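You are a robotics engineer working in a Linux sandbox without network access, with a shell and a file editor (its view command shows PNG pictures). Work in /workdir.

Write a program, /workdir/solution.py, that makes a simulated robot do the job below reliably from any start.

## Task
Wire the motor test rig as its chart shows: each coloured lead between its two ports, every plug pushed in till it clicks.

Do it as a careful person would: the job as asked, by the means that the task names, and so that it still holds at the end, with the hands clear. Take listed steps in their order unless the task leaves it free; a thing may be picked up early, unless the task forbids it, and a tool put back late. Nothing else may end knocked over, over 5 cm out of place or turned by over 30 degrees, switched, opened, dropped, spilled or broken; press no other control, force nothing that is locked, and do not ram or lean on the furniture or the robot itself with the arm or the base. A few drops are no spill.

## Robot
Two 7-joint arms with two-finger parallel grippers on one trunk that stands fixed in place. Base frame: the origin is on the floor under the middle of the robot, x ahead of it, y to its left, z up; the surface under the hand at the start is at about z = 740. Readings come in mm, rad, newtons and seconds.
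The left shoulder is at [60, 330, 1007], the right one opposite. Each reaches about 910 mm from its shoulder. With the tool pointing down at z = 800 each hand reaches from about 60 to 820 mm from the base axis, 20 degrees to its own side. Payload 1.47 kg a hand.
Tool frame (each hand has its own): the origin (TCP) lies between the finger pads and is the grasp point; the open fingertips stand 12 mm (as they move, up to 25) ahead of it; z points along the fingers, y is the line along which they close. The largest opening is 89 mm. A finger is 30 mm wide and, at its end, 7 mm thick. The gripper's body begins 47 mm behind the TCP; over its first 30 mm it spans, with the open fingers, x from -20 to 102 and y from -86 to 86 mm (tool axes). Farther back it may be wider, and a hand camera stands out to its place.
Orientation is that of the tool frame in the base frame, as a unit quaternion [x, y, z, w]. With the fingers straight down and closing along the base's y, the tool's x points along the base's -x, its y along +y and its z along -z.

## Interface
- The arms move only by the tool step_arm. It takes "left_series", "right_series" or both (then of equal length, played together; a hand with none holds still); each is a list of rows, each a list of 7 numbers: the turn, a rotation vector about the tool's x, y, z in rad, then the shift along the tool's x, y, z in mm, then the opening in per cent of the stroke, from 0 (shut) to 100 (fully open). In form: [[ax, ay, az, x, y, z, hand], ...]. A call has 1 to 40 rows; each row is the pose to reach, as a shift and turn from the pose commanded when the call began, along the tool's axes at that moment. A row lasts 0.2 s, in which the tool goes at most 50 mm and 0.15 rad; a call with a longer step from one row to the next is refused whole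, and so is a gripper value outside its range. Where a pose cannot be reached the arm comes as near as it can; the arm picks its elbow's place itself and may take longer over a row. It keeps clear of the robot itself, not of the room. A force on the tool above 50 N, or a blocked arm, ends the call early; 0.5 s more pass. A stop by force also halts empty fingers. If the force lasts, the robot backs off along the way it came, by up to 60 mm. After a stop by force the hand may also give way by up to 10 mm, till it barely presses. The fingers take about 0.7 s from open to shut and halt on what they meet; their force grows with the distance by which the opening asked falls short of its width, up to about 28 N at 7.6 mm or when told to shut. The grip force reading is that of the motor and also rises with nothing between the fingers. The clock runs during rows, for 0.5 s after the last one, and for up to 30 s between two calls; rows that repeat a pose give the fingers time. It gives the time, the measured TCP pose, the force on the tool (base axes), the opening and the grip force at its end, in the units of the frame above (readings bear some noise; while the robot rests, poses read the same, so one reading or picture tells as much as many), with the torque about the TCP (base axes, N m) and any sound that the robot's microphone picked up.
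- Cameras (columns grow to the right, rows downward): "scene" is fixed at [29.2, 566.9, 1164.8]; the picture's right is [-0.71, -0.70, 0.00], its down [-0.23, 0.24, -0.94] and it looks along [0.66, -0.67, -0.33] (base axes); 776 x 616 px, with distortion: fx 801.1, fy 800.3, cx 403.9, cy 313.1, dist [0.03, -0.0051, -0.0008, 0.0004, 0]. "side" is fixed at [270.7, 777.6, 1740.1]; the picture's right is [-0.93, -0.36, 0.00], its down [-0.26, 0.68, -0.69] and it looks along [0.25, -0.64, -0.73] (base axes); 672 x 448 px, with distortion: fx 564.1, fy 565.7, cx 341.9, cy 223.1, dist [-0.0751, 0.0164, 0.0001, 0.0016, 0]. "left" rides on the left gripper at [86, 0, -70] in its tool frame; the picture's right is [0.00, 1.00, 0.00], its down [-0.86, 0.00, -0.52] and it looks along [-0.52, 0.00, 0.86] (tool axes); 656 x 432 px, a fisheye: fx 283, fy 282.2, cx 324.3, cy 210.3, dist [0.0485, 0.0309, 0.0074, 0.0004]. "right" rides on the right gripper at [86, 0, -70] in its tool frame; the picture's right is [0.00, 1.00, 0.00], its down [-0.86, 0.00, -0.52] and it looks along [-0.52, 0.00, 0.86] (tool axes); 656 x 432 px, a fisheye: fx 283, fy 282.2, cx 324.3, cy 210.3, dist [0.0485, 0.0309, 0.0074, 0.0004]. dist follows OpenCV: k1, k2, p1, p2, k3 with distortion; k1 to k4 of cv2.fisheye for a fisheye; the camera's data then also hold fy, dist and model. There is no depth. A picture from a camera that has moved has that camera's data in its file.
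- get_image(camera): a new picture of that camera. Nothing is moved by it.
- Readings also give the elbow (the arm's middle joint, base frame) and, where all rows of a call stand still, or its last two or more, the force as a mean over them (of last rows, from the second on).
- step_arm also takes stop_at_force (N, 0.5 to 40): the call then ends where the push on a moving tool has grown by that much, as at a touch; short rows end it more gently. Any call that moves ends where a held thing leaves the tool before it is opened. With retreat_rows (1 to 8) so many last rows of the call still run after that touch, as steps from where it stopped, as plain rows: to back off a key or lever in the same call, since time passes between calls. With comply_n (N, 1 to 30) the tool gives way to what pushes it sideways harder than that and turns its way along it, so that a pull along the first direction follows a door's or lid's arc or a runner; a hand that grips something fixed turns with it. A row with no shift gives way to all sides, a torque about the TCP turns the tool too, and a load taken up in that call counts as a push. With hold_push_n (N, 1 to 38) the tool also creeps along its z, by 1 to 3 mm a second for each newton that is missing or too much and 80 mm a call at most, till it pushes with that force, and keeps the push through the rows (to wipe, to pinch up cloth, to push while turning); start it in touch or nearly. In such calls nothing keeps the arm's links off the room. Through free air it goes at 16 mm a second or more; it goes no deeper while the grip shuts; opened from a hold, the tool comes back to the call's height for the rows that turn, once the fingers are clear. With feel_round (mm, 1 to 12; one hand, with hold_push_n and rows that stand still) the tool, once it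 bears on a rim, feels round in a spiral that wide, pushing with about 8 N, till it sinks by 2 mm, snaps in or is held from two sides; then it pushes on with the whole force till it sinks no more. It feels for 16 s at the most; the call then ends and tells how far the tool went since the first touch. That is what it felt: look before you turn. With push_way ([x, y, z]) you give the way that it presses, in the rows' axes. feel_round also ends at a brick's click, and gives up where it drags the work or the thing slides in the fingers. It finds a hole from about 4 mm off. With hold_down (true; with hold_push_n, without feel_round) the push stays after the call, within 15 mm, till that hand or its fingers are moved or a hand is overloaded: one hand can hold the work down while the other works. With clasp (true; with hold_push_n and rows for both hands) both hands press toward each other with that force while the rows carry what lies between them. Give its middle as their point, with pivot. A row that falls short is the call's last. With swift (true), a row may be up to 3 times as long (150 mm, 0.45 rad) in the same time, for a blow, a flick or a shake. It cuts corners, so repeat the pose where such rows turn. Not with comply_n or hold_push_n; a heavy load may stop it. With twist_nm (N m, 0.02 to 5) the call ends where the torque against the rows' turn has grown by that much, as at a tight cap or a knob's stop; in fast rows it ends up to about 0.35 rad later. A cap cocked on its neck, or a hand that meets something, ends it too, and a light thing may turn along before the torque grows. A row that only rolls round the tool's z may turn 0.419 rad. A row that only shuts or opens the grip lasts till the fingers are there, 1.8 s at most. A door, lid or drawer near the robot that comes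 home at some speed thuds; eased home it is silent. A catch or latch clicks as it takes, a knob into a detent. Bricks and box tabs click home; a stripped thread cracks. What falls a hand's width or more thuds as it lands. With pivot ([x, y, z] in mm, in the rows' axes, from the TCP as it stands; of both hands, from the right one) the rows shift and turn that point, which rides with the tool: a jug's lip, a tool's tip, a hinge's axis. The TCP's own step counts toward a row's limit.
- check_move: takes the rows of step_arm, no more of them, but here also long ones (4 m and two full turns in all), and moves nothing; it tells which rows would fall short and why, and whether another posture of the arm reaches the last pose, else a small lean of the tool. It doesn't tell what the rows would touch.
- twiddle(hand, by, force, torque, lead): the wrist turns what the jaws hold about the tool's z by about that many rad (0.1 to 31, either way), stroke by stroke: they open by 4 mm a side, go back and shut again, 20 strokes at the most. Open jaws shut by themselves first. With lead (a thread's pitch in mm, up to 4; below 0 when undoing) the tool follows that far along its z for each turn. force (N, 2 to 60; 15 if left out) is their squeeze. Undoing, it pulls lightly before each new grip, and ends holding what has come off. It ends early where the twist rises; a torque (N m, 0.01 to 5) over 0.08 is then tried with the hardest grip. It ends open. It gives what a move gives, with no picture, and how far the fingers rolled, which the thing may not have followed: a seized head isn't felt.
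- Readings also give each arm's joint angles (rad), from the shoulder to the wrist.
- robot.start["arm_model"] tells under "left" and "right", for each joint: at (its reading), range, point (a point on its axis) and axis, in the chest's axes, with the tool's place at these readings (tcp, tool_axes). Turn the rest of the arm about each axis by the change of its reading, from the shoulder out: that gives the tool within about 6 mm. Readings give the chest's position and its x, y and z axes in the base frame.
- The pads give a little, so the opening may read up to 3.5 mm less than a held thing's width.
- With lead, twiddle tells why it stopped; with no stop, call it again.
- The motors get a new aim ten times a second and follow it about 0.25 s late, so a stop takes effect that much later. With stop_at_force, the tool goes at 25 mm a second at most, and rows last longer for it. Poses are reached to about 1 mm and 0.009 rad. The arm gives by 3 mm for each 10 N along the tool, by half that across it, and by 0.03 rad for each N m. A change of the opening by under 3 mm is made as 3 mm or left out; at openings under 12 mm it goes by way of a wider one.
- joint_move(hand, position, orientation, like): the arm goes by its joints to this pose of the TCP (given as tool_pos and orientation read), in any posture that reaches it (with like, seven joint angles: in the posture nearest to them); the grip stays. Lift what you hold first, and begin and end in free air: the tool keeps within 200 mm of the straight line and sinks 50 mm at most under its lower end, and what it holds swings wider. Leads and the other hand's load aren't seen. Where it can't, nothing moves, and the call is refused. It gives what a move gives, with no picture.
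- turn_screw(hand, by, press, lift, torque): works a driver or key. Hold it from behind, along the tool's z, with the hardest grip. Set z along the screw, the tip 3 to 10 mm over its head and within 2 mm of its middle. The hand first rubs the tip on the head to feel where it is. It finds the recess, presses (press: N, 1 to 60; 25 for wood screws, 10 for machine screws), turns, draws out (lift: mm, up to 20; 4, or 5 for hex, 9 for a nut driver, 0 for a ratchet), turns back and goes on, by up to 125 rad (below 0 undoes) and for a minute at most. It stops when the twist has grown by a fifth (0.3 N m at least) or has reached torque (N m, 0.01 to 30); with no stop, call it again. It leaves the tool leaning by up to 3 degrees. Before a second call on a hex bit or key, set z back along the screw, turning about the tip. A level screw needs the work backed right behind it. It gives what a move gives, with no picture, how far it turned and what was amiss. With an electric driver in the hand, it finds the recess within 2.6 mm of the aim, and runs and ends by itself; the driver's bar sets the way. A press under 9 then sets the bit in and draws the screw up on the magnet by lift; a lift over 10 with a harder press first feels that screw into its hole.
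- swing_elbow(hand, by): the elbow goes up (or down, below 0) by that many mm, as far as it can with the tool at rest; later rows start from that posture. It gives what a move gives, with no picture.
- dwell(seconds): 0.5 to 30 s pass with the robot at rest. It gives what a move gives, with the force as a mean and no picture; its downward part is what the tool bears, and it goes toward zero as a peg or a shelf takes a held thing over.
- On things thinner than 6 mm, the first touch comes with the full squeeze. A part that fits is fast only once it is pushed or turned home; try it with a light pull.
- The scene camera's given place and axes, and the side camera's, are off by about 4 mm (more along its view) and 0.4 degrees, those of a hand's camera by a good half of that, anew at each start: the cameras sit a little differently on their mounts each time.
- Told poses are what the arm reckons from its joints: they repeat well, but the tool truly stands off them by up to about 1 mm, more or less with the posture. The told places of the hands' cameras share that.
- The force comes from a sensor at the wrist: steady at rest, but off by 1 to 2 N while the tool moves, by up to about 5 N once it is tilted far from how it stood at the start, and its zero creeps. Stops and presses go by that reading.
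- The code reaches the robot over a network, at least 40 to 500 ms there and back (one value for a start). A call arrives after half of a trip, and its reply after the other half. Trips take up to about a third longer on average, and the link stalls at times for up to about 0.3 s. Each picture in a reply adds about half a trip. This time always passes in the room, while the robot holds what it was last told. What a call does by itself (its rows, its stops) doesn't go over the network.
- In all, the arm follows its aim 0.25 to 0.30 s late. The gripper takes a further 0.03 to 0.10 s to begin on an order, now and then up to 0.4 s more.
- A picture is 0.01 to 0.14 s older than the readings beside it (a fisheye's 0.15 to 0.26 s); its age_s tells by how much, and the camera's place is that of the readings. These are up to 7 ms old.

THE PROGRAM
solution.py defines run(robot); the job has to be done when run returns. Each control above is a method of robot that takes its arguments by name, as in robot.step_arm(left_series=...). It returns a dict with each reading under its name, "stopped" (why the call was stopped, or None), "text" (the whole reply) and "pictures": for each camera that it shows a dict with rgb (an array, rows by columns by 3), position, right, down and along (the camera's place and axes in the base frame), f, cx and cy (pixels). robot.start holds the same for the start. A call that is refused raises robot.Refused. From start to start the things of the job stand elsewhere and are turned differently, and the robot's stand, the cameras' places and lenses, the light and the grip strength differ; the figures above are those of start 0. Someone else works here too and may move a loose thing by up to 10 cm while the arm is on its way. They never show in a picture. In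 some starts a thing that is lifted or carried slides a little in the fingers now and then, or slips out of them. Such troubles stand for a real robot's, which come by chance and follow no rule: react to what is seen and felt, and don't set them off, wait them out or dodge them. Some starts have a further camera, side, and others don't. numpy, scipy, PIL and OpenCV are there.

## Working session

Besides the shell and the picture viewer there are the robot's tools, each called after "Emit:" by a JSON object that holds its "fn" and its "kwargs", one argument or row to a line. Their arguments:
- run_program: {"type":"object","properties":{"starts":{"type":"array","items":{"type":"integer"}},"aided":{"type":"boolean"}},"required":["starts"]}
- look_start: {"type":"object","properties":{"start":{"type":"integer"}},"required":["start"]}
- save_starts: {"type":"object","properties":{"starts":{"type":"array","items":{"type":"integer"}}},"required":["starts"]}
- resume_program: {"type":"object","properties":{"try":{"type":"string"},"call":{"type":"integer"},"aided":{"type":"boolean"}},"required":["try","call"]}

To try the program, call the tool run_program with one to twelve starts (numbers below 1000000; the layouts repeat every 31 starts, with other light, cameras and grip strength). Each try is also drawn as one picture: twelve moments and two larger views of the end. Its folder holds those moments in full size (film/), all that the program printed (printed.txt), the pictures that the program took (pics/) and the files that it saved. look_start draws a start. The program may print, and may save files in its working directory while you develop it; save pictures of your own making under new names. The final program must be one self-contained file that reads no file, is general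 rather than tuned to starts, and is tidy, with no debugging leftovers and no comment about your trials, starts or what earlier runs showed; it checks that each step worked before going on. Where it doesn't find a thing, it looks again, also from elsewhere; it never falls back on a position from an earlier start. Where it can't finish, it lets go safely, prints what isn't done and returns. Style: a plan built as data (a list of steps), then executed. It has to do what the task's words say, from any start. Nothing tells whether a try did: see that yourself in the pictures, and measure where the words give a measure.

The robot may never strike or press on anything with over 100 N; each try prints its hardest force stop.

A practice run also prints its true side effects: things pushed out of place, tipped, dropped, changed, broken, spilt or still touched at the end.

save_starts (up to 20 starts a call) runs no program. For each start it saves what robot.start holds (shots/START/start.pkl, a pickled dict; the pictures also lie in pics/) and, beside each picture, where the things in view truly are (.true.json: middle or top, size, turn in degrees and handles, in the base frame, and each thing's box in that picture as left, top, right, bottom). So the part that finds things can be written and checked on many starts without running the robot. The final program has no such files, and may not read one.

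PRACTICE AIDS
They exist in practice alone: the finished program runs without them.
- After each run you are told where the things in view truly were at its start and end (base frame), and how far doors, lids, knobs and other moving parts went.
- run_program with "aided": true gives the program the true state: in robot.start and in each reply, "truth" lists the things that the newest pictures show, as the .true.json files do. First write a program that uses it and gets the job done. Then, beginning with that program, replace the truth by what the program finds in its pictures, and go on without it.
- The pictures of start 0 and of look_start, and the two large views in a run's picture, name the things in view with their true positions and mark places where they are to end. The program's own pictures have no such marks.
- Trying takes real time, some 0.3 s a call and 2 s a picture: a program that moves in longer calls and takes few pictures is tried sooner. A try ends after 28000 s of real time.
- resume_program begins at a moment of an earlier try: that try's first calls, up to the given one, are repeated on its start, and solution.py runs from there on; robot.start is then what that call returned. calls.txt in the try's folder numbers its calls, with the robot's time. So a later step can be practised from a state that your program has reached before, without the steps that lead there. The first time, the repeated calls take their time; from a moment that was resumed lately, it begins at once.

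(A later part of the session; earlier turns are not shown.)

Emit:
{"fn": "run_program", "kwargs": {
  "starts": [512,513,514,515,516,517,518,519,520,521],
  "aided": false
}}

```text
start 512: the program ran to its end; ended at 659 s after 367 calls; force stops 0; side effects: none; picture: runs/037_start512/film.png
truly, at the start (base frame, mm): yellow lead middle [516.0, -20.0, 743.0]; yellow plug middle [619.0, 25.0, 746.0], turned -81.0 degrees; yellow plug middle [627.0, -30.0, 746.0], turned -81.0 degrees; red lead middle [497.0, 126.0, 743.0]; red plug middle [605.0, 143.0, 746.0], turned -96.0 degrees; red plug middle [600.0, 88.0, 746.0], turned -96.0 degrees; black lead middle [529.0, -233.0, 743.0]; black plug middle [638.0, -225.0, 746.0], turned -101.0 degrees; black plug middle [628.0, -280.0, 746.0], turned -101.0 degrees; blue lead middle [508.0, -372.0, 743.0]; blue plug middle [618.0, -353.0, 746.0], turned -95.0 degrees; blue plug middle [613.0, -409.0, 746.0], turned -95.0 degrees; white lead middle [482.0, -94.0, 743.0]; white plug middle [590.0, -74.0, 746.0], turned -94.0 degrees; white plug middle [585.0, -130.0, 746.0], turned -94.0 degrees; saddle middle [512.0, 315.0, 769.0], turned -90.0 degrees
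truly, at the end (base frame, mm): yellow lead middle [587.0, 73.0, 760.0]; yellow plug middle [693.0, 105.0, 778.0], turned -90.0 degrees; yellow plug middle [693.0, 38.0, 778.0], turned -90.0 degrees; red lead middle [588.0, -59.0, 760.0]; red plug middle [691.0, -5.0, 778.0], turned -90.0 degrees; red plug middle [691.0, -108.0, 778.0], turned -90.0 degrees; black lead middle [592.0, -130.0, 760.0]; black plug middle [690.0, -49.0, 778.0], turned -87.0 degrees; black plug middle [691.0, -211.0, 778.0], turned -90.0 degrees; blue lead middle [587.0, -281.0, 760.0]; blue plug middle [693.0, -255.0, 778.0], turned -90.0 degrees; blue plug middle [693.0, -312.0, 778.0], turned -90.0 degrees; white lead middle [598.0, -252.0, 765.0]; white plug middle [691.0, -152.0, 778.0], turned -90.0 degrees; white plug middle [691.0, -356.0, 778.0], turned -90.0 degrees; tailstock middle [499.0, 400.0, 772.0], turned -90.0 degrees
All five leads are plugged in as the chart shows.

start 513: the program ran to its end; ended at 602 s after 313 calls; force stops 0; side effects: none; picture: runs/037_start513/film.png
truly, at the start (base frame, mm): yellow lead middle [530.0, 130.0, 743.0]; yellow plug middle [638.0, 100.0, 746.0], turned -120.0 degrees; yellow plug middle [610.0, 52.0, 746.0], turned -120.0 degrees; red lead middle [552.0, 224.0, 743.0]; red plug middle [659.0, 249.0, 746.0], turned -92.0 degrees; red plug middle [657.0, 193.0, 746.0], turned -92.0 degrees; black lead middle [451.0, -38.0, 743.0]; black plug middle [560.0, -32.0, 746.0], turned -102.0 degrees; black plug middle [549.0, -87.0, 746.0], turned -102.0 degrees; blue lead middle [533.0, -293.0, 743.0]; blue plug middle [610.0, -212.0, 746.0], turned -59.0 degrees; blue plug middle [639.0, -260.0,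 746.0], turned -59.0 degrees; white lead middle [550.0, -47.0, 744.0]; white plug middle [651.0, -16.0, 746.0], turned -81.0 degrees; white plug middle [660.0, -72.0, 746.0], turned -81.0 degrees; saddle middle [512.0, 415.0, 769.0], turned -90.0 degrees
truly, at the end (base frame, mm): yellow lead middle [587.0, 171.0, 760.0]; yellow plug middle [693.0, 205.0, 778.0], turned -90.0 degrees; yellow plug middle [693.0, 138.0, 778.0], turned -90.0 degrees; red lead middle [588.0, 43.0, 760.0]; red plug middle [691.0, 95.0, 778.0], turned -90.0 degrees; red plug middle [691.0, -8.0, 778.0], turned -90.0 degrees; black lead middle [592.0, -29.0, 763.0]; black plug middle [691.0, 52.0, 778.0], turned -90.0 degrees; black plug middle [691.0, -111.0, 778.0], turned -90.0 degrees; blue lead middle [587.0, -180.0, 760.0]; blue plug middle [693.0, -155.0, 778.0], turned -90.0 degrees; blue plug middle [693.0, -212.0, 778.0], turned -90.0 degrees; white lead middle [598.0, -151.0, 764.0]; white plug middle [691.0, -52.0, 778.0], turned -90.0 degrees; white plug middle [691.0, -256.0, 778.0], turned -90.0 degrees; saddle middle [512.0, 415.0, 769.0], turned -90.0 degrees
All five leads are plugged in as the chart shows.

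start 514: the program ran to its end; ended at 604 s after 334 calls; force stops 0; side effects: none; picture: runs/037_start514/film.png
truly, at the start (base frame, mm): yellow lead middle [518.0, 63.0, 743.0]; yellow plug middle [616.0, 116.0, 746.0], turned -76.0 degrees; yellow plug middle [630.0, 62.0, 746.0], turned -76.0 degrees; red lead middle [537.0, 208.0, 743.0]; red plug middle [645.0, 228.0, 746.0], turned -95.0 degrees; red plug middle [641.0, 172.0, 746.0], turned -95.0 degrees; black lead middle [431.0, -93.0, 743.0]; black plug middle [527.0, -40.0, 746.0], turned -76.0 degrees; black plug middle [540.0, -95.0, 746.0], turned -76.0 degrees; blue lead middle [542.0, -346.0, 743.0]; blue plug middle [615.0, -262.0, 746.0], turned -56.0 degrees; blue plug middle [647.0, -308.0, 746.0], turned -56.0 degrees; white lead middle [548.0, -21.0, 745.0]; white plug middle [656.0, -12.0, 746.0], turned -100.0 degrees; white plug middle [646.0, -67.0, 746.0], turned -100.0 degrees
truly, at the end (base frame, mm): yellow lead middle [610.0, 122.0, 764.0]; yellow plug middle [693.0, 205.0, 778.0], turned -89.0 degrees; yellow plug middle [693.0, 138.0, 778.0], turned -90.0 degrees; red lead middle [595.0, 72.0, 762.0]; red plug middle [691.0, 95.0, 778.0], turned -90.0 degrees; red plug middle [691.0, -8.0, 778.0], turned -91.0 degrees; black lead middle [592.0, -29.0, 761.0]; black plug middle [691.0, 52.0, 777.0], turned -90.0 degrees; black plug middle [691.0, -111.0, 778.0], turned -90.0 degrees; blue lead middle [587.0, -181.0, 760.0]; blue plug middle [693.0, -155.0, 778.0], turned -90.0 degrees; blue plug middle [693.0, -212.0, 778.0], turned -90.0 degrees; white lead middle [597.0, -154.0, 764.0]; white plug middle [691.0, -52.0, 778.0], turned -90.0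 degrees; white plug middle [691.0, -256.0, 778.0], turned -90.0 degrees; saddle middle [512.0, 415.0, 769.0], turned -90.0 degrees
All five leads are plugged in as the chart shows.

start 515: the program ran to its end; ended at 610 s after 348 calls; force stops 0; side effects: none; picture: runs/037_start515/film.png
truly, at the start (base frame, mm): yellow lead middle [500.0, 79.0, 743.0]; yellow plug middle [611.0, 89.0, 746.0], turned -99.0 degrees; yellow plug middle [602.0, 34.0, 746.0], turned -99.0 degrees; red lead middle [552.0, 217.0, 743.0]; red plug middle [645.0, 275.0, 746.0], turned -73.0 degrees; red plug middle [662.0, 221.0, 746.0], turned -73.0 degrees; black lead middle [503.0, -113.0, 743.0]; black plug middle [610.0, -92.0, 746.0], turned -93.0 degrees; black plug middle [606.0, -147.0, 746.0], turned -87.0 degrees; blue lead middle [424.0, -183.0, 744.0]; blue plug middle [511.0, -104.0, 746.0], turned -63.0 degrees; blue plug middle [541.0, -195.0, 746.0], turned -79.0 degrees; white lead middle [538.0, -30.0, 743.0]; white plug middle [644.0, -2.0, 746.0], turned -90.0 degrees; white plug middle [644.0, -58.0, 746.0], turned -90.0 degrees; saddle middle [512.0, 415.0, 769.0], turned -90.0 degrees
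truly, at the end (base frame, mm): yellow lead middle [587.0, 171.0, 760.0]; yellow plug middle [693.0, 205.0, 778.0], turned -90.0 degrees; yellow plug middle [693.0, 138.0, 778.0], turned -90.0 degrees; red lead middle [588.0, 42.0, 761.0]; red plug middle [691.0, 95.0, 778.0], turned -90.0 degrees; red plug middle [690.0, -8.0, 778.0], turned -90.0 degrees; black lead middle [593.0, -29.0, 760.0]; black plug middle [691.0, 52.0, 778.0], turned -90.0 degrees; black plug middle [691.0, -111.0, 778.0], turned -91.0 degrees; blue lead middle [587.0, -188.0, 759.0]; blue plug middle [693.0, -155.0, 778.0], turned -90.0 degrees; blue plug middle [693.0, -212.0, 778.0], turned -90.0 degrees; white lead middle [598.0, -158.0, 765.0]; white plug middle [691.0, -52.0, 779.0], turned -90.0 degrees; white plug middle [691.0, -256.0, 777.0], turned -91.0 degrees; saddle middle [512.0, 415.0, 769.0], turned -90.0 degrees
All five leads are plugged in as the chart shows.

start 516: the program ran to its end; ended at 783 s after 369 calls; force stops 0; side effects: none; picture: runs/037_start516/film.png
truly, at the start (base frame, mm): yellow lead middle [501.0, 93.0, 743.0]; yellow plug middle [612.0, 101.0, 746.0], turned -101.0 degrees; yellow plug middle [602.0, 46.0, 746.0], turned -101.0 degrees; red lead middle [485.0, 168.0, 743.0]; red plug middle [587.0, 208.0, 746.0], turned -83.0 degrees; red plug middle [594.0, 153.0, 746.0], turned -83.0 degrees; black lead middle [521.0, -181.0, 743.0]; black plug middle [619.0, -132.0, 746.0], turned -78.0 degrees; black plug middle [631.0, -187.0, 746.0], turned -78.0 degrees; blue lead middle [526.0, -314.0, 743.0]; blue plug middle [624.0, -261.0, 746.0], turned -76.0 degrees; blue plug middle [638.0, -315.0, 746.0],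 turned -76.0 degrees; white lead middle [534.0, -42.0, 743.0]; white plug middle [632.0, 7.0, 746.0], turned -78.0 degrees; white plug middle [643.0, -48.0, 746.0], turned -78.0 degrees
truly, at the end (base frame, mm): yellow lead middle [587.0, 171.0, 760.0]; yellow plug middle [693.0, 205.0, 778.0], turned -90.0 degrees; yellow plug middle [693.0, 138.0, 778.0], turned -90.0 degrees; red lead middle [589.0, 38.0, 760.0]; red plug middle [691.0, 95.0, 778.0], turned -90.0 degrees; red plug middle [691.0, -8.0, 778.0], turned -90.0 degrees; black lead middle [593.0, -29.0, 759.0]; black plug middle [691.0, 52.0, 778.0], turned -90.0 degrees; black plug middle [691.0, -111.0, 778.0], turned -90.0 degrees; blue lead middle [587.0, -180.0, 760.0]; blue plug middle [693.0, -155.0, 778.0], turned -90.0 degrees; blue plug middle [693.0, -212.0, 778.0], turned -90.0 degrees; white lead middle [598.0, -159.0, 764.0]; white plug middle [691.0, -52.0, 778.0], turned -90.0 degrees; white plug middle [690.0, -256.0, 777.0], turned -91.0 degrees; saddle middle [512.0, 415.0, 769.0], turned -90.0 degrees
All five leads are plugged in as the chart shows.

start 517: the program ran to its end; ended at 779 s after 454 calls; force stops 0; side effects: none; picture: runs/037_start517/film.png
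truly, at the start (base frame, mm): yellow lead middle [496.0, 110.0, 744.0]; yellow plug middle [611.0, 134.0, 746.0], turned -86.0 degrees; yellow plug middle [595.0, 81.0, 747.0], turned -85.0 degrees; red lead middle [540.0, 271.0, 743.0]; red plug middle [649.0, 279.0, 746.0], turned -101.0 degrees; red plug middle [639.0, 224.0, 746.0], turned -101.0 degrees; black lead middle [513.0, -151.0, 743.0]; black plug middle [613.0, -105.0, 746.0], turned -80.0 degrees; black plug middle [623.0, -160.0, 746.0], turned -80.0 degrees; blue lead middle [511.0, -261.0, 743.0]; blue plug middle [608.0, -204.0, 746.0], turned -74.0 degrees; blue plug middle [623.0, -258.0, 746.0], turned -74.0 degrees; white lead middle [529.0, 34.0, 744.0]; white plug middle [633.0, 3.0, 746.0], turned -118.0 degrees; white plug middle [610.0, -40.0, 746.0], turned -123.0 degrees; saddle middle [512.0, 415.0, 769.0], turned -90.0 degrees
truly, at the end (base frame, mm): yellow lead middle [594.0, 145.0, 760.0]; yellow plug middle [693.0, 205.0, 778.0], turned -89.0 degrees; yellow plug middle [693.0, 138.0, 778.0], turned -90.0 degrees; red lead middle [592.0, 61.0, 760.0]; red plug middle [691.0, 95.0, 778.0], turned -90.0 degrees; red plug middle [691.0, -8.0, 778.0], turned -90.0 degrees; black lead middle [594.0, -34.0, 758.0]; black plug middle [690.0, 52.0, 777.0], turned -89.0 degrees; black plug middle [691.0, -111.0, 778.0], turned -90.0 degrees; blue lead middle [587.0, -183.0, 760.0]; blue plug middle [693.0, -155.0, 778.0], turned -90.0 degrees; blue plug middle [693.0, -212.0, 778.0], turned -90.0 degrees; white lead middle [600.0, -151.0, 760.0]; white plug middle [691.0, -52.0, 778.0], turned -90.0 degrees; white plug middle [691.0, -256.0, 778.0], turned -90.0 degrees; saddle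 middle [512.0, 415.0, 769.0], turned -90.0 degrees
wire: the white lead is not in yet
Trying again: the red plug left the fingers
Trying again: the red plug left the fingers
All five leads are plugged in as the chart shows.

start 518: the program ran to its end; ended at 724 s after 341 calls; force stops 0; side effects: none; picture: runs/037_start518/film.png
truly, at the start (base frame, mm): yellow lead middle [550.0, 31.0, 743.0]; yellow plug middle [653.0, 75.0, 746.0], turned -82.0 degrees; yellow plug middle [661.0, 19.0, 746.0], turned -82.0 degrees; red lead middle [515.0, 173.0, 743.0]; red plug middle [618.0, 136.0, 746.0], turned -125.0 degrees; red plug middle [586.0, 90.0, 746.0], turned -125.0 degrees; black lead middle [455.0, -147.0, 745.0]; black plug middle [561.0, -136.0, 746.0], turned -101.0 degrees; black plug middle [558.0, -191.0, 746.0], turned -99.0 degrees; blue lead middle [435.0, -351.0, 743.0]; blue plug middle [521.0, -281.0, 746.0], turned -66.0 degrees; blue plug middle [544.0, -332.0, 746.0], turned -66.0 degrees; white lead middle [503.0, -76.0, 744.0]; white plug middle [599.0, -19.0, 746.0], turned -72.0 degrees; white plug middle [610.0, -71.0, 746.0], turned -75.0 degrees; saddle middle [512.0, 365.0, 769.0], turned -90.0 degrees
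truly, at the end (base frame, mm): yellow lead middle [587.0, 122.0, 760.0]; yellow plug middle [693.0, 155.0, 778.0], turned -90.0 degrees; yellow plug middle [693.0, 88.0, 778.0], turned -90.0 degrees; red lead middle [588.0, -7.0, 762.0]; red plug middle [691.0, 45.0, 778.0], turned -90.0 degrees; red plug middle [691.0, -58.0, 778.0], turned -90.0 degrees; black lead middle [601.0, -107.0, 767.0]; black plug middle [691.0, 2.0, 778.0], turned -89.0 degrees; black plug middle [691.0, -161.0, 778.0], turned -89.0 degrees; blue lead middle [587.0, -230.0, 759.0]; blue plug middle [693.0, -205.0, 778.0], turned -90.0 degrees; blue plug middle [693.0, -262.0, 778.0], turned -90.0 degrees; white lead middle [618.0, -200.0, 771.0]; white plug middle [691.0, -102.0, 778.0], turned 90.0 degrees; white plug middle [691.0, -306.0, 778.0], turned 89.0 degrees; saddle middle [512.0, 365.0, 769.0], turned -90.0 degrees
All five leads are plugged in as the chart shows.

start 519: the program ran to its end; ended at 671 s after 354 calls; force stops 0; side effects: none; picture: runs/037_start519/film.png
truly, at the start (base frame, mm): yellow lead middle [543.0, 85.0, 743.0]; yellow plug middle [648.0, 123.0, 746.0], turned -85.0 degrees; yellow plug middle [653.0, 67.0, 746.0], turned -85.0 degrees; red lead middle [544.0, 266.0, 743.0]; red plug middle [651.0, 287.0, 746.0], turned -94.0 degrees; red plug middle [648.0, 231.0, 746.0], turned -94.0 degrees; black lead middle [447.0, -89.0, 745.0]; black plug middle [561.0, -91.0, 746.0], turned 94.0 degrees; black plug middle [485.0, -174.0, 746.0], turned 17.0 degrees; blue lead middle [482.0, -261.0, 745.0]; blue plug middle [591.0, -235.0, 746.0], turned 105.0 degrees; blue plug middle [576.0, -287.0, 747.0], turned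 68.0 degrees; white lead middle [529.0, -54.0, 743.0]; white plug middle [629.0, -8.0, 746.0], turned -80.0 degrees; white plug middle [639.0, -63.0, 746.0], turned -80.0 degrees
truly, at the end (base frame, mm): yellow lead middle [587.0, 167.0, 761.0]; yellow plug middle [693.0, 205.0, 778.0], turned -90.0 degrees; yellow plug middle [693.0, 138.0, 778.0], turned -90.0 degrees; red lead middle [588.0, 43.0, 760.0]; red plug middle [691.0, 95.0, 778.0], turned -90.0 degrees; red plug middle [691.0, -8.0, 778.0], turned -90.0 degrees; black lead middle [641.0, 6.0, 778.0]; black plug middle [691.0, 52.0, 778.0], turned 90.0 degrees; black plug middle [691.0, -110.0, 778.0], turned 89.0 degrees; blue lead middle [591.0, -177.0, 770.0]; blue plug middle [693.0, -155.0, 778.0], turned 90.0 degrees; blue plug middle [693.0, -212.0, 778.0], turned 89.0 degrees; white lead middle [599.0, -154.0, 760.0]; white plug middle [691.0, -52.0, 778.0], turned -90.0 degrees; white plug middle [691.0, -255.0, 778.0], turned -91.0 degrees; saddle middle [512.0, 415.0, 769.0], turned -90.0 degrees
All five leads are plugged in as the chart shows.

start 520: the program ran to its end; ended at 718 s after 439 calls; force stops 0; side effects: none; picture: runs/037_start520/film.png
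truly, at the start (base frame, mm): yellow lead middle [520.0, 39.0, 743.0]; yellow plug middle [617.0, 97.0, 746.0], turned -71.0 degrees; yellow plug middle [631.0, 42.0, 746.0], turned -74.0 degrees; red lead middle [525.0, 161.0, 743.0]; red plug middle [609.0, 231.0, 746.0], turned -65.0 degrees; red plug middle [633.0, 180.0, 746.0], turned -65.0 degrees; black lead middle [445.0, -39.0, 743.0]; black plug middle [554.0, -37.0, 746.0], turned -104.0 degrees; black plug middle [541.0, -92.0, 746.0], turned -104.0 degrees; blue lead middle [485.0, -223.0, 743.0]; blue plug middle [596.0, -208.0, 746.0], turned -97.0 degrees; blue plug middle [589.0, -263.0, 746.0], turned -97.0 degrees; white lead middle [537.0, -34.0, 744.0]; white plug middle [642.0, -14.0, 746.0], turned -93.0 degrees; white plug middle [644.0, -66.0, 746.0], turned -96.0 degrees; saddle middle [512.0, 415.0, 769.0], turned -90.0 degrees
truly, at the end (base frame, mm): yellow lead middle [587.0, 171.0, 760.0]; yellow plug middle [693.0, 205.0, 778.0], turned -90.0 degrees; yellow plug middle [693.0, 138.0, 778.0], turned -90.0 degrees; red lead middle [589.0, 35.0, 760.0]; red plug middle [691.0, 95.0, 778.0], turned -90.0 degrees; red plug middle [691.0, -8.0, 778.0], turned -90.0 degrees; black lead middle [593.0, -29.0, 761.0]; black plug middle [691.0, 52.0, 778.0], turned -90.0 degrees; black plug middle [691.0, -111.0, 778.0], turned -90.0 degrees; blue lead middle [587.0, -180.0, 760.0]; blue plug middle [693.0, -155.0, 778.0], turned -90.0 degrees; blue plug middle [693.0, -212.0, 778.0], turned -90.0 degrees; white lead middle [598.0, -154.0, 764.0]; white plug middle [691.0, -52.0, 778.0], turned -90.0 degrees; white plug middle [691.0, -255.0, 778.0], turned -91.0 degrees; saddle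 middle [512.0, 415.0, 769.0], turned -90.0 degrees
wire: the red lead is not in yet
Trying again: the fingers did not close on the red cord
wire: the red lead is not in yet
Trying again: the fingers did not close on the red cord
Trying again: the fingers met something beside the red plug at (449, 149)
Trying again: the fingers did not close on the red cord
All five leads are plugged in as the chart shows.

start 521: the program ran to its end; ended at 683 s after 363 calls; force stops 0; side effects: none; picture: runs/037_start521/film.png
truly, at the start (base frame, mm): yellow lead middle [523.0, 99.0, 743.0]; yellow plug middle [630.0, 132.0, 746.0], turned -88.0 degrees; yellow plug middle [632.0, 76.0, 746.0], turned -88.0 degrees; red lead middle [562.0, 256.0, 743.0]; red plug middle [669.0, 281.0, 746.0], turned -92.0 degrees; red plug middle [667.0, 225.0, 746.0], turned -92.0 degrees; black lead middle [456.0, -173.0, 743.0]; black plug middle [548.0, -114.0, 746.0], turned -72.0 degrees; black plug middle [565.0, -167.0, 746.0], turned -72.0 degrees; blue lead middle [569.0, -348.0, 743.0]; blue plug middle [649.0, -270.0, 746.0], turned -61.0 degrees; blue plug middle [676.0, -319.0, 746.0], turned -61.0 degrees; white lead middle [535.0, -64.0, 743.0]; white plug middle [615.0, 11.0, 746.0], turned -61.0 degrees; white plug middle [642.0, -38.0, 746.0], turned -61.0 degrees
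truly, at the end (base frame, mm): yellow lead middle [587.0, 167.0, 760.0]; yellow plug middle [693.0, 205.0, 778.0], turned -90.0 degrees; yellow plug middle [693.0, 138.0, 778.0], turned -90.0 degrees; red lead middle [588.0, 44.0, 760.0]; red plug middle [691.0, 95.0, 778.0], turned -90.0 degrees; red plug middle [691.0, -8.0, 778.0], turned -90.0 degrees; black lead middle [593.0, -28.0, 759.0]; black plug middle [691.0, 52.0, 778.0], turned -90.0 degrees; black plug middle [691.0, -111.0, 778.0], turned -91.0 degrees; blue lead middle [587.0, -181.0, 760.0]; blue plug middle [693.0, -155.0, 778.0], turned -90.0 degrees; blue plug middle [693.0, -212.0, 778.0], turned -90.0 degrees; white lead middle [598.0, -158.0, 765.0]; white plug middle [691.0, -52.0, 778.0], turned -90.0 degrees; white plug middle [691.0, -256.0, 778.0], turned -91.0 degrees; saddle middle [512.0, 415.0, 769.0], turned -90.0 degrees
Trying again: the fingers met something beside the white plug at (525, -50)
All five leads are plugged in as the chart shows.
```

Emit:
{"fn": "run_program", "kwargs": {
  "starts": [522,523,524,525,526,527,528,529,530],
  "aided": false
}}

```text
start 522: the program ran to its end; ended at 730 s after 336 calls; force stops 0; side effects: none; picture: runs/038_start522/film.png
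truly, at the start (base frame, mm): yellow lead middle [532.0, 103.0, 743.0]; yellow plug middle [643.0, 111.0, 746.0], turned -100.0 degrees; yellow plug middle [634.0, 56.0, 746.0], turned -100.0 degrees; red lead middle [508.0, 201.0, 743.0]; red plug middle [602.0, 257.0, 746.0], turned -75.0 degrees; red plug middle [617.0, 203.0, 746.0], turned -75.0 degrees; black lead middle [503.0, -134.0, 743.0]; black plug middle [604.0, -92.0, 746.0], turned -82.0 degrees; black plug middle [612.0, -147.0, 746.0], turned -82.0 degrees; blue lead middle [475.0, -219.0, 743.0]; blue plug middle [586.0, -205.0, 746.0], turned -98.0 degrees; blue plug middle [578.0, -261.0, 746.0], turned -98.0 degrees; white lead middle [534.0, -24.0, 743.0]; white plug middle [640.0, 5.0, 746.0], turned -89.0 degrees; white plug middle [641.0, -51.0, 746.0], turned -89.0 degrees; saddle middle [512.0, 415.0, 769.0], turned -90.0 degrees
truly, at the end (base frame, mm): yellow lead middle [587.0, 169.0, 760.0]; yellow plug middle [693.0, 205.0, 778.0], turned -90.0 degrees; yellow plug middle [693.0, 138.0, 778.0], turned -90.0 degrees; red lead middle [588.0, 41.0, 762.0]; red plug middle [691.0, 95.0, 779.0], turned -89.0 degrees; red plug middle [691.0, -8.0, 778.0], turned -90.0 degrees; black lead middle [593.0, -30.0, 760.0]; black plug middle [691.0, 52.0, 778.0], turned -89.0 degrees; black plug middle [691.0, -111.0, 778.0], turned -91.0 degrees; blue lead middle [587.0, -180.0, 760.0]; blue plug middle [693.0, -155.0, 778.0], turned -90.0 degrees; blue plug middle [693.0, -212.0, 778.0], turned -90.0 degrees; white lead middle [598.0, -155.0, 765.0]; white plug middle [691.0, -52.0, 778.0], turned -90.0 degrees; white plug middle [691.0, -256.0, 778.0], turned -90.0 degrees; saddle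 middle [512.0, 415.0, 769.0], turned -90.0 degrees
All five leads are plugged in as the chart shows.

start 523: the program ran to its end; ended at 564 s after 326 calls; force stops 0; side effects: none; picture: runs/038_start523/film.png
truly, at the start (base frame, mm): yellow lead middle [530.0, -6.0, 743.0]; yellow plug middle [621.0, 59.0, 746.0], turned -69.0 degrees; yellow plug middle [641.0, 6.0, 746.0], turned -69.0 degrees; red lead middle [550.0, 136.0, 743.0]; red plug middle [650.0, 182.0, 746.0], turned -81.0 degrees; red plug middle [659.0, 126.0, 746.0], turned -81.0 degrees; black lead middle [488.0, -122.0, 746.0]; black plug middle [595.0, -146.0, 747.0], turned -113.0 degrees; black plug middle [569.0, -195.0, 746.0], turned -117.0 degrees; blue lead middle [539.0, -326.0, 743.0]; blue plug middle [641.0, -281.0, 746.0], turned -81.0 degrees; blue plug middle [650.0, -337.0, 746.0], turned -81.0 degrees; white lead middle [519.0, -106.0, 743.0]; white plug middle [609.0, -40.0, 746.0], turned -69.0 degrees; white plug middle [627.0, -93.0, 746.0], turned -69.0 degrees; saddle middle [512.0, 365.0, 769.0], turned -90.0 degrees
truly, at the end (base frame, mm): yellow lead middle [611.0, 70.0, 765.0]; yellow plug middle [693.0, 155.0, 778.0], turned -89.0 degrees; yellow plug middle [693.0, 88.0, 778.0], turned -90.0 degrees; red lead middle [594.0, 21.0, 763.0]; red plug middle [691.0, 45.0, 778.0], turned -90.0 degrees; red plug middle [690.0, -57.0, 778.0], turned -92.0 degrees; black lead middle [593.0, -79.0, 760.0]; black plug middle [691.0, 2.0, 778.0], turned -89.0 degrees; black plug middle [691.0, -161.0, 778.0], turned -90.0 degrees; blue lead middle [587.0, -230.0, 759.0]; blue plug middle [693.0, -205.0, 778.0], turned -90.0 degrees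; blue plug middle [693.0, -262.0, 778.0], turned -90.0 degrees; white lead middle [598.0, -204.0, 764.0]; white plug middle [691.0, -102.0, 778.0], turned -90.0 degrees; white plug middle [691.0, -306.0, 778.0], turned -90.0 degrees; saddle middle [512.0, 365.0, 769.0], turned -90.0 degrees
All five leads are plugged in as the chart shows.

start 524: the program ran to its end; ended at 662 s after 341 calls; force stops 0; side effects: none; picture: runs/038_start524/film.png
truly, at the start (base frame, mm): yellow lead middle [554.0, 144.0, 744.0]; yellow plug middle [659.0, 107.0, 746.0], turned -122.0 degrees; yellow plug middle [628.0, 60.0, 746.0], turned -126.0 degrees; red lead middle [535.0, 212.0, 744.0]; red plug middle [647.0, 213.0, 746.0], turned -104.0 degrees; red plug middle [630.0, 169.0, 747.0], turned -95.0 degrees; black lead middle [500.0, -117.0, 744.0]; black plug middle [605.0, -144.0, 746.0], turned -122.0 degrees; black plug middle [580.0, -194.0, 746.0], turned -120.0 degrees; blue lead middle [476.0, -257.0, 743.0]; blue plug middle [587.0, -245.0, 746.0], turned -98.0 degrees; blue plug middle [579.0, -300.0, 746.0], turned -98.0 degrees; white lead middle [519.0, -60.0, 744.0]; white plug middle [606.0, -6.0, 746.0], turned -77.0 degrees; white plug middle [634.0, -53.0, 746.0], turned -77.0 degrees
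truly, at the end (base frame, mm): yellow lead middle [587.0, 169.0, 760.0]; yellow plug middle [693.0, 205.0, 778.0], turned -90.0 degrees; yellow plug middle [693.0, 138.0, 778.0], turned -90.0 degrees; red lead middle [587.0, 42.0, 761.0]; red plug middle [691.0, 95.0, 777.0], turned -90.0 degrees; red plug middle [691.0, -8.0, 778.0], turned -90.0 degrees; black lead middle [601.0, -58.0, 767.0]; black plug middle [691.0, 52.0, 778.0], turned -88.0 degrees; black plug middle [691.0, -111.0, 778.0], turned -89.0 degrees; blue lead middle [587.0, -180.0, 759.0]; blue plug middle [693.0, -155.0, 778.0], turned -90.0 degrees; blue plug middle [693.0, -212.0, 778.0], turned -90.0 degrees; white lead middle [618.0, -150.0, 772.0]; white plug middle [691.0, -52.0, 778.0], turned 90.0 degrees; white plug middle [691.0, -255.0, 778.0], turned 89.0 degrees; saddle middle [512.0, 415.0, 769.0], turned -90.0 degrees
Trying again: the black plug left the fingers
Trying again: the white plug left the fingers
All five leads are plugged in as the chart shows.

start 525: the program ran to its end; ended at 734 s after 352 calls; force stops 0; side effects: none; picture: runs/038_start525/film.png
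truly, at the start (base frame, mm): yellow lead middle [528.0, 65.0, 743.0]; yellow plug middle [627.0, 117.0, 746.0], turned -77.0 degrees; yellow plug middle [640.0, 63.0, 746.0], turned -76.0 degrees; red lead middle [518.0, 210.0, 743.0]; red plug middle [614.0, 263.0, 746.0], turned -76.0 degrees; red plug middle [627.0, 208.0, 746.0], turned -76.0 degrees; black lead middle [438.0, -154.0, 743.0]; black plug middle [534.0, -101.0, 746.0], turned -76.0 degrees; black plug middle [548.0, -155.0, 746.0], turned -76.0 degrees; blue lead middle [505.0, -273.0, 743.0]; blue plug middle [600.0, -215.0, 746.0], turned -74.0 degrees; blue plug middle [616.0, -269.0, 746.0], turned -74.0 degrees; white lead middle [459.0, 43.0, 744.0]; white plug middle [564.0, 73.0, 746.0], turned -87.0 degrees; white plug middle [566.0, 18.0, 746.0], turned -89.0 degrees; saddle middle [512.0, 415.0, 769.0], turned -90.0 degrees
truly, at the end (base frame, mm): yellow lead middle [587.0, 169.0, 760.0]; yellow plug middle [693.0, 205.0, 778.0], turned -90.0 degrees; yellow plug middle [693.0, 138.0, 778.0], turned -90.0 degrees; red lead middle [588.0, 41.0, 760.0]; red plug middle [691.0, 95.0, 778.0], turned -90.0 degrees; red plug middle [691.0, -8.0, 778.0], turned -90.0 degrees; black lead middle [593.0, -30.0, 760.0]; black plug middle [691.0, 52.0, 778.0], turned -89.0 degrees; black plug middle [691.0, -111.0, 778.0], turned -90.0 degrees; blue lead middle [587.0, -181.0, 760.0]; blue plug middle [693.0, -155.0, 778.0], turned -90.0 degrees; blue plug middle [693.0, -212.0, 778.0], turned -90.0 degrees; white lead middle [598.0, -159.0, 765.0]; white plug middle [691.0, -52.0, 778.0], turned -90.0 degrees; white plug middle [690.0, -256.0, 777.0], turned -91.0 degrees; saddle middle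 [512.0, 415.0, 769.0], turned -90.0 degrees
All five leads are plugged in as the chart shows.

start 526: the program ran to its end; ended at 838 s after 448 calls; force stops 0; side effects: none; picture: runs/038_start526/film.png
truly, at the start (base frame, mm): yellow lead middle [532.0, 11.0, 744.0]; yellow plug middle [644.0, 51.0, 746.0], turned -86.0 degrees; yellow plug middle [636.0, -9.0, 746.0], turned -81.0 degrees; red lead middle [516.0, 156.0, 743.0]; red plug middle [625.0, 169.0, 746.0], turned -98.0 degrees; red plug middle [617.0, 113.0, 746.0], turned -98.0 degrees; black lead middle [467.0, -122.0, 743.0]; black plug middle [576.0, -137.0, 746.0], turned -113.0 degrees; black plug middle [554.0, -189.0, 746.0], turned -113.0 degrees; blue lead middle [445.0, -298.0, 743.0]; blue plug middle [548.0, -255.0, 746.0], turned -82.0 degrees; blue plug middle [556.0, -310.0, 746.0], turned -82.0 degrees; white lead middle [529.0, -56.0, 744.0]; white plug middle [634.0, -37.0, 746.0], turned -96.0 degrees; white plug middle [634.0, -93.0, 746.0], turned -96.0 degrees; saddle middle [512.0, 365.0, 769.0], turned -90.0 degrees
truly, at the end (base frame, mm): yellow lead middle [592.0, 111.0, 760.0]; yellow plug middle [693.0, 155.0, 778.0], turned -90.0 degrees; yellow plug middle [693.0, 88.0, 778.0], turned -90.0 degrees; red lead middle [588.0, 0.0, 760.0]; red plug middle [691.0, 45.0, 778.0], turned -90.0 degrees; red plug middle [691.0, -58.0, 778.0], turned -90.0 degrees; black lead middle [593.0, -80.0, 759.0]; black plug middle [691.0, 2.0, 778.0], turned -89.0 degrees; black plug middle [691.0, -161.0, 778.0], turned -90.0 degrees; blue lead middle [587.0, -230.0, 760.0]; blue plug middle [693.0, -205.0, 778.0], turned -90.0 degrees;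 blue plug middle [693.0, -262.0, 778.0], turned -90.0 degrees; white lead middle [598.0, -207.0, 765.0]; white plug middle [691.0, -102.0, 778.0], turned -90.0 degrees; white plug middle [691.0, -306.0, 778.0], turned -90.0 degrees; saddle middle [512.0, 365.0, 769.0], turned -90.0 degrees
wire: the yellow lead is not in yet
Trying again: the fingers did not close on the white cord
All five leads are plugged in as the chart shows.

start 527: the program ran to its end; ended at 634 s after 337 calls; force stops 0; side effects: none; picture: runs/038_start527/film.png
truly, at the start (base frame, mm): yellow lead middle [496.0, 105.0, 743.0]; yellow plug middle [606.0, 124.0, 746.0], turned -95.0 degrees; yellow plug middle [601.0, 68.0, 746.0], turned -95.0 degrees; red lead middle [489.0, 210.0, 743.0]; red plug middle [597.0, 229.0, 746.0], turned -95.0 degrees; red plug middle [592.0, 173.0, 746.0], turned -95.0 degrees; black lead middle [440.0, -67.0, 744.0]; black plug middle [547.0, -41.0, 746.0], turned -90.0 degrees; black plug middle [545.0, -97.0, 746.0], turned -91.0 degrees; blue lead middle [444.0, -202.0, 743.0]; blue plug middle [539.0, -143.0, 746.0], turned -73.0 degrees; blue plug middle [555.0, -196.0, 746.0], turned -73.0 degrees; white lead middle [537.0, -42.0, 743.0]; white plug middle [641.0, -7.0, 746.0], turned -86.0 degrees; white plug middle [645.0, -63.0, 746.0], turned -86.0 degrees; saddle middle [512.0, 415.0, 769.0], turned -90.0 degrees
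truly, at the end (base frame, mm): yellow lead middle [587.0, 171.0, 760.0]; yellow plug middle [693.0, 205.0, 778.0], turned -90.0 degrees; yellow plug middle [693.0, 138.0, 778.0], turned -90.0 degrees; red lead middle [588.0, 41.0, 761.0]; red plug middle [691.0, 95.0, 778.0], turned -90.0 degrees; red plug middle [691.0, -8.0, 778.0], turned -90.0 degrees; black lead middle [593.0, -30.0, 760.0]; black plug middle [690.0, 52.0, 778.0], turned -89.0 degrees; black plug middle [691.0, -111.0, 778.0], turned -91.0 degrees; blue lead middle [587.0, -188.0, 760.0]; blue plug middle [693.0, -155.0, 778.0], turned -90.0 degrees; blue plug middle [693.0, -212.0, 778.0], turned -90.0 degrees; white lead middle [598.0, -158.0, 765.0]; white plug middle [691.0, -52.0, 778.0], turned -90.0 degrees; white plug middle [691.0, -256.0, 778.0], turned -90.0 degrees; saddle middle [512.0, 415.0, 769.0], turned -90.0 degrees
All five leads are plugged in as the chart shows.

start 528: the program ran to its end; ended at 621 s after 345 calls; force stops 0; side effects: none; picture: runs/038_start528/film.png
truly, at the start (base frame, mm): yellow lead middle [508.0, 25.0, 743.0]; yellow plug middle [585.0, 94.0, 746.0], turned -50.0 degrees; yellow plug middle [621.0, 51.0, 746.0], turned -50.0 degrees; red lead middle [552.0, 233.0, 743.0]; red plug middle [652.0, 278.0, 746.0], turned -81.0 degrees; red plug middle [661.0, 222.0, 746.0], turned -81.0 degrees; black lead middle [512.0, -188.0, 743.0]; black plug middle [606.0, -132.0, 746.0], turned -75.0 degrees; black plug middle [621.0, -186.0, 746.0], turned -75.0 degrees; blue lead middle [549.0, -296.0, 743.0]; blue plug middle [653.0, -254.0, 746.0], turned -83.0 degrees; blue plug middle [660.0, -309.0, 746.0], turned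 -83.0 degrees; white lead middle [481.0, -44.0, 743.0]; white plug middle [579.0, 3.0, 746.0], turned -79.0 degrees; white plug middle [590.0, -51.0, 746.0], turned -79.0 degrees
truly, at the end (base frame, mm): yellow lead middle [591.0, 193.0, 760.0]; yellow plug middle [693.0, 205.0, 778.0], turned -90.0 degrees; yellow plug middle [693.0, 138.0, 778.0], turned -90.0 degrees; red lead middle [588.0, 43.0, 760.0]; red plug middle [691.0, 95.0, 778.0], turned -90.0 degrees; red plug middle [691.0, -8.0, 778.0], turned -90.0 degrees; black lead middle [593.0, -29.0, 760.0]; black plug middle [691.0, 52.0, 778.0], turned -90.0 degrees; black plug middle [691.0, -111.0, 778.0], turned -90.0 degrees; blue lead middle [587.0, -180.0, 760.0]; blue plug middle [693.0, -155.0, 778.0], turned -90.0 degrees; blue plug middle [693.0, -212.0, 778.0], turned -90.0 degrees; white lead middle [598.0, -154.0, 765.0]; white plug middle [691.0, -52.0, 778.0], turned -90.0 degrees; white plug middle [691.0, -256.0, 778.0], turned -90.0 degrees; saddle middle [512.0, 415.0, 769.0], turned -90.0 degrees
All five leads are plugged in as the chart shows.

start 529: the program ran to its end; ended at 630 s after 328 calls; force stops 0; side effects: none; picture: runs/038_start529/film.png
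truly, at the start (base frame, mm): yellow lead middle [517.0, 104.0, 743.0]; yellow plug middle [628.0, 99.0, 746.0], turned -107.0 degrees; yellow plug middle [612.0, 46.0, 746.0], turned -107.0 degrees; red lead middle [528.0, 222.0, 743.0]; red plug middle [635.0, 248.0, 746.0], turned -91.0 degrees; red plug middle [633.0, 192.0, 746.0], turned -91.0 degrees; black lead middle [452.0, -123.0, 744.0]; black plug middle [550.0, -74.0, 746.0], turned -80.0 degrees; black plug middle [563.0, -139.0, 746.0], turned -82.0 degrees; blue lead middle [468.0, -230.0, 743.0]; blue plug middle [578.0, -212.0, 746.0], turned -95.0 degrees; blue plug middle [573.0, -267.0, 746.0], turned -95.0 degrees; white lead middle [535.0, -70.0, 743.0]; white plug middle [638.0, -30.0, 746.0], turned -83.0 degrees; white plug middle [642.0, -87.0, 746.0], turned -82.0 degrees
truly, at the end (base frame, mm): yellow lead middle [587.0, 170.0, 760.0]; yellow plug middle [693.0, 205.0, 778.0], turned -90.0 degrees; yellow plug middle [693.0, 138.0, 778.0], turned -90.0 degrees; red lead middle [588.0, 42.0, 760.0]; red plug middle [691.0, 95.0, 778.0], turned -90.0 degrees; red plug middle [691.0, -8.0, 778.0], turned -90.0 degrees; black lead middle [593.0, -30.0, 761.0]; black plug middle [691.0, 52.0, 778.0], turned -90.0 degrees; black plug middle [691.0, -111.0, 778.0], turned -90.0 degrees; blue lead middle [587.0, -180.0, 759.0]; blue plug middle [693.0, -155.0, 778.0], turned -90.0 degrees; blue plug middle [693.0, -212.0, 778.0], turned -90.0 degrees; white lead middle [602.0, -164.0, 766.0]; white plug middle [691.0, -52.0, 778.0], turned -90.0 degrees; white plug middle [691.0, -256.0, 778.0], turned -90.0 degrees; saddle middle [512.0, 415.0, 769.0], turned -90.0 degrees
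All five leads are plugged in as the chart shows.

start 530: the program ran to its end; ended at 673 s after 342 calls; force stops 0; side effects: none; picture: runs/038_start530/film.png
truly, at the start (base frame, mm): yellow lead middle [528.0, 129.0, 743.0]; yellow plug middle [639.0, 111.0, 746.0], turned -114.0 degrees; yellow plug middle [616.0, 59.0, 746.0], turned -114.0 degrees; red lead middle [536.0, 273.0, 743.0]; red plug middle [644.0, 252.0, 746.0], turned -116.0 degrees; red plug middle [620.0, 202.0, 746.0], turned -116.0 degrees; black lead middle [531.0, -175.0, 743.0]; black plug middle [615.0, -104.0, 746.0], turned -65.0 degrees; black plug middle [638.0, -155.0, 746.0], turned -65.0 degrees; blue lead middle [485.0, -300.0, 743.0]; blue plug middle [584.0, -248.0, 746.0], turned -77.0 degrees; blue plug middle [597.0, -303.0, 746.0], turned -77.0 degrees; white lead middle [494.0, -73.0, 743.0]; white plug middle [575.0, 0.0, 746.0], turned -63.0 degrees; white plug middle [601.0, -49.0, 746.0], turned -63.0 degrees; saddle middle [512.0, 415.0, 769.0], turned -90.0 degrees
truly, at the end (base frame, mm): yellow lead middle [587.0, 168.0, 760.0]; yellow plug middle [693.0, 205.0, 778.0], turned -90.0 degrees; yellow plug middle [693.0, 138.0, 778.0], turned -90.0 degrees; red lead middle [588.0, 40.0, 762.0]; red plug middle [691.0, 95.0, 779.0], turned -89.0 degrees; red plug middle [690.0, -8.0, 778.0], turned -90.0 degrees; black lead middle [593.0, -29.0, 760.0]; black plug middle [691.0, 52.0, 778.0], turned -90.0 degrees; black plug middle [691.0, -111.0, 778.0], turned -90.0 degrees; blue lead middle [587.0, -181.0, 760.0]; blue plug middle [693.0, -155.0, 778.0], turned -90.0 degrees; blue plug middle [693.0, -212.0, 778.0],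 turned -90.0 degrees; white lead middle [597.0, -157.0, 765.0]; white plug middle [691.0, -52.0, 778.0], turned -90.0 degrees; white plug middle [691.0, -256.0, 778.0], turned -90.0 degrees; saddle middle [512.0, 415.0, 769.0], turned -90.0 degrees
All five leads are plugged in as the chart shows.
```

```bash
cd /workdir; md5sum solution.py runs/03[678]_start5*/solution.py | awk '{print $1}' | sort | uniq -c; grep -c -E "DEV|truth|pickle|open\(" solution.py; grep -l "All five leads" runs/03[678]_start5*/printed.txt | wc -l; grep -H -E "Trying|wire:|Not done" runs/03[678]_start5*/printed.txt | sed 's#runs/##; s#/printed.txt##'
```

```text
     32 04681dbc297b8ce95702313cb2830905
0
31
036_start507:Trying again: the yellow plug left the fingers
036_start508:wire: the white lead is not in yet
037_start517:wire: the white lead is not in yet
037_start517:Trying again: the red plug left the fingers
037_start517:Trying again: the red plug left the fingers
037_start520:wire: the red lead is not in yet
037_start520:Trying again: the fingers did not close on the red cord
037_start520:wire: the red lead is not in yet
037_start520:Trying again: the fingers did not close on the red cord
037_start520:Trying again: the fingers met something beside the red plug at (449, 149)
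037_start520:Trying again: the fingers did not close on the red cord
037_start521:Trying again: the fingers met something beside the white plug at (525, -50)
038_start524:Trying again: the black plug left the fingers
038_start524:Trying again: the white plug left the fingers
038_start526:wire: the yellow lead is not in yet
038_start526:Trying again: the fingers did not close on the white cord
```

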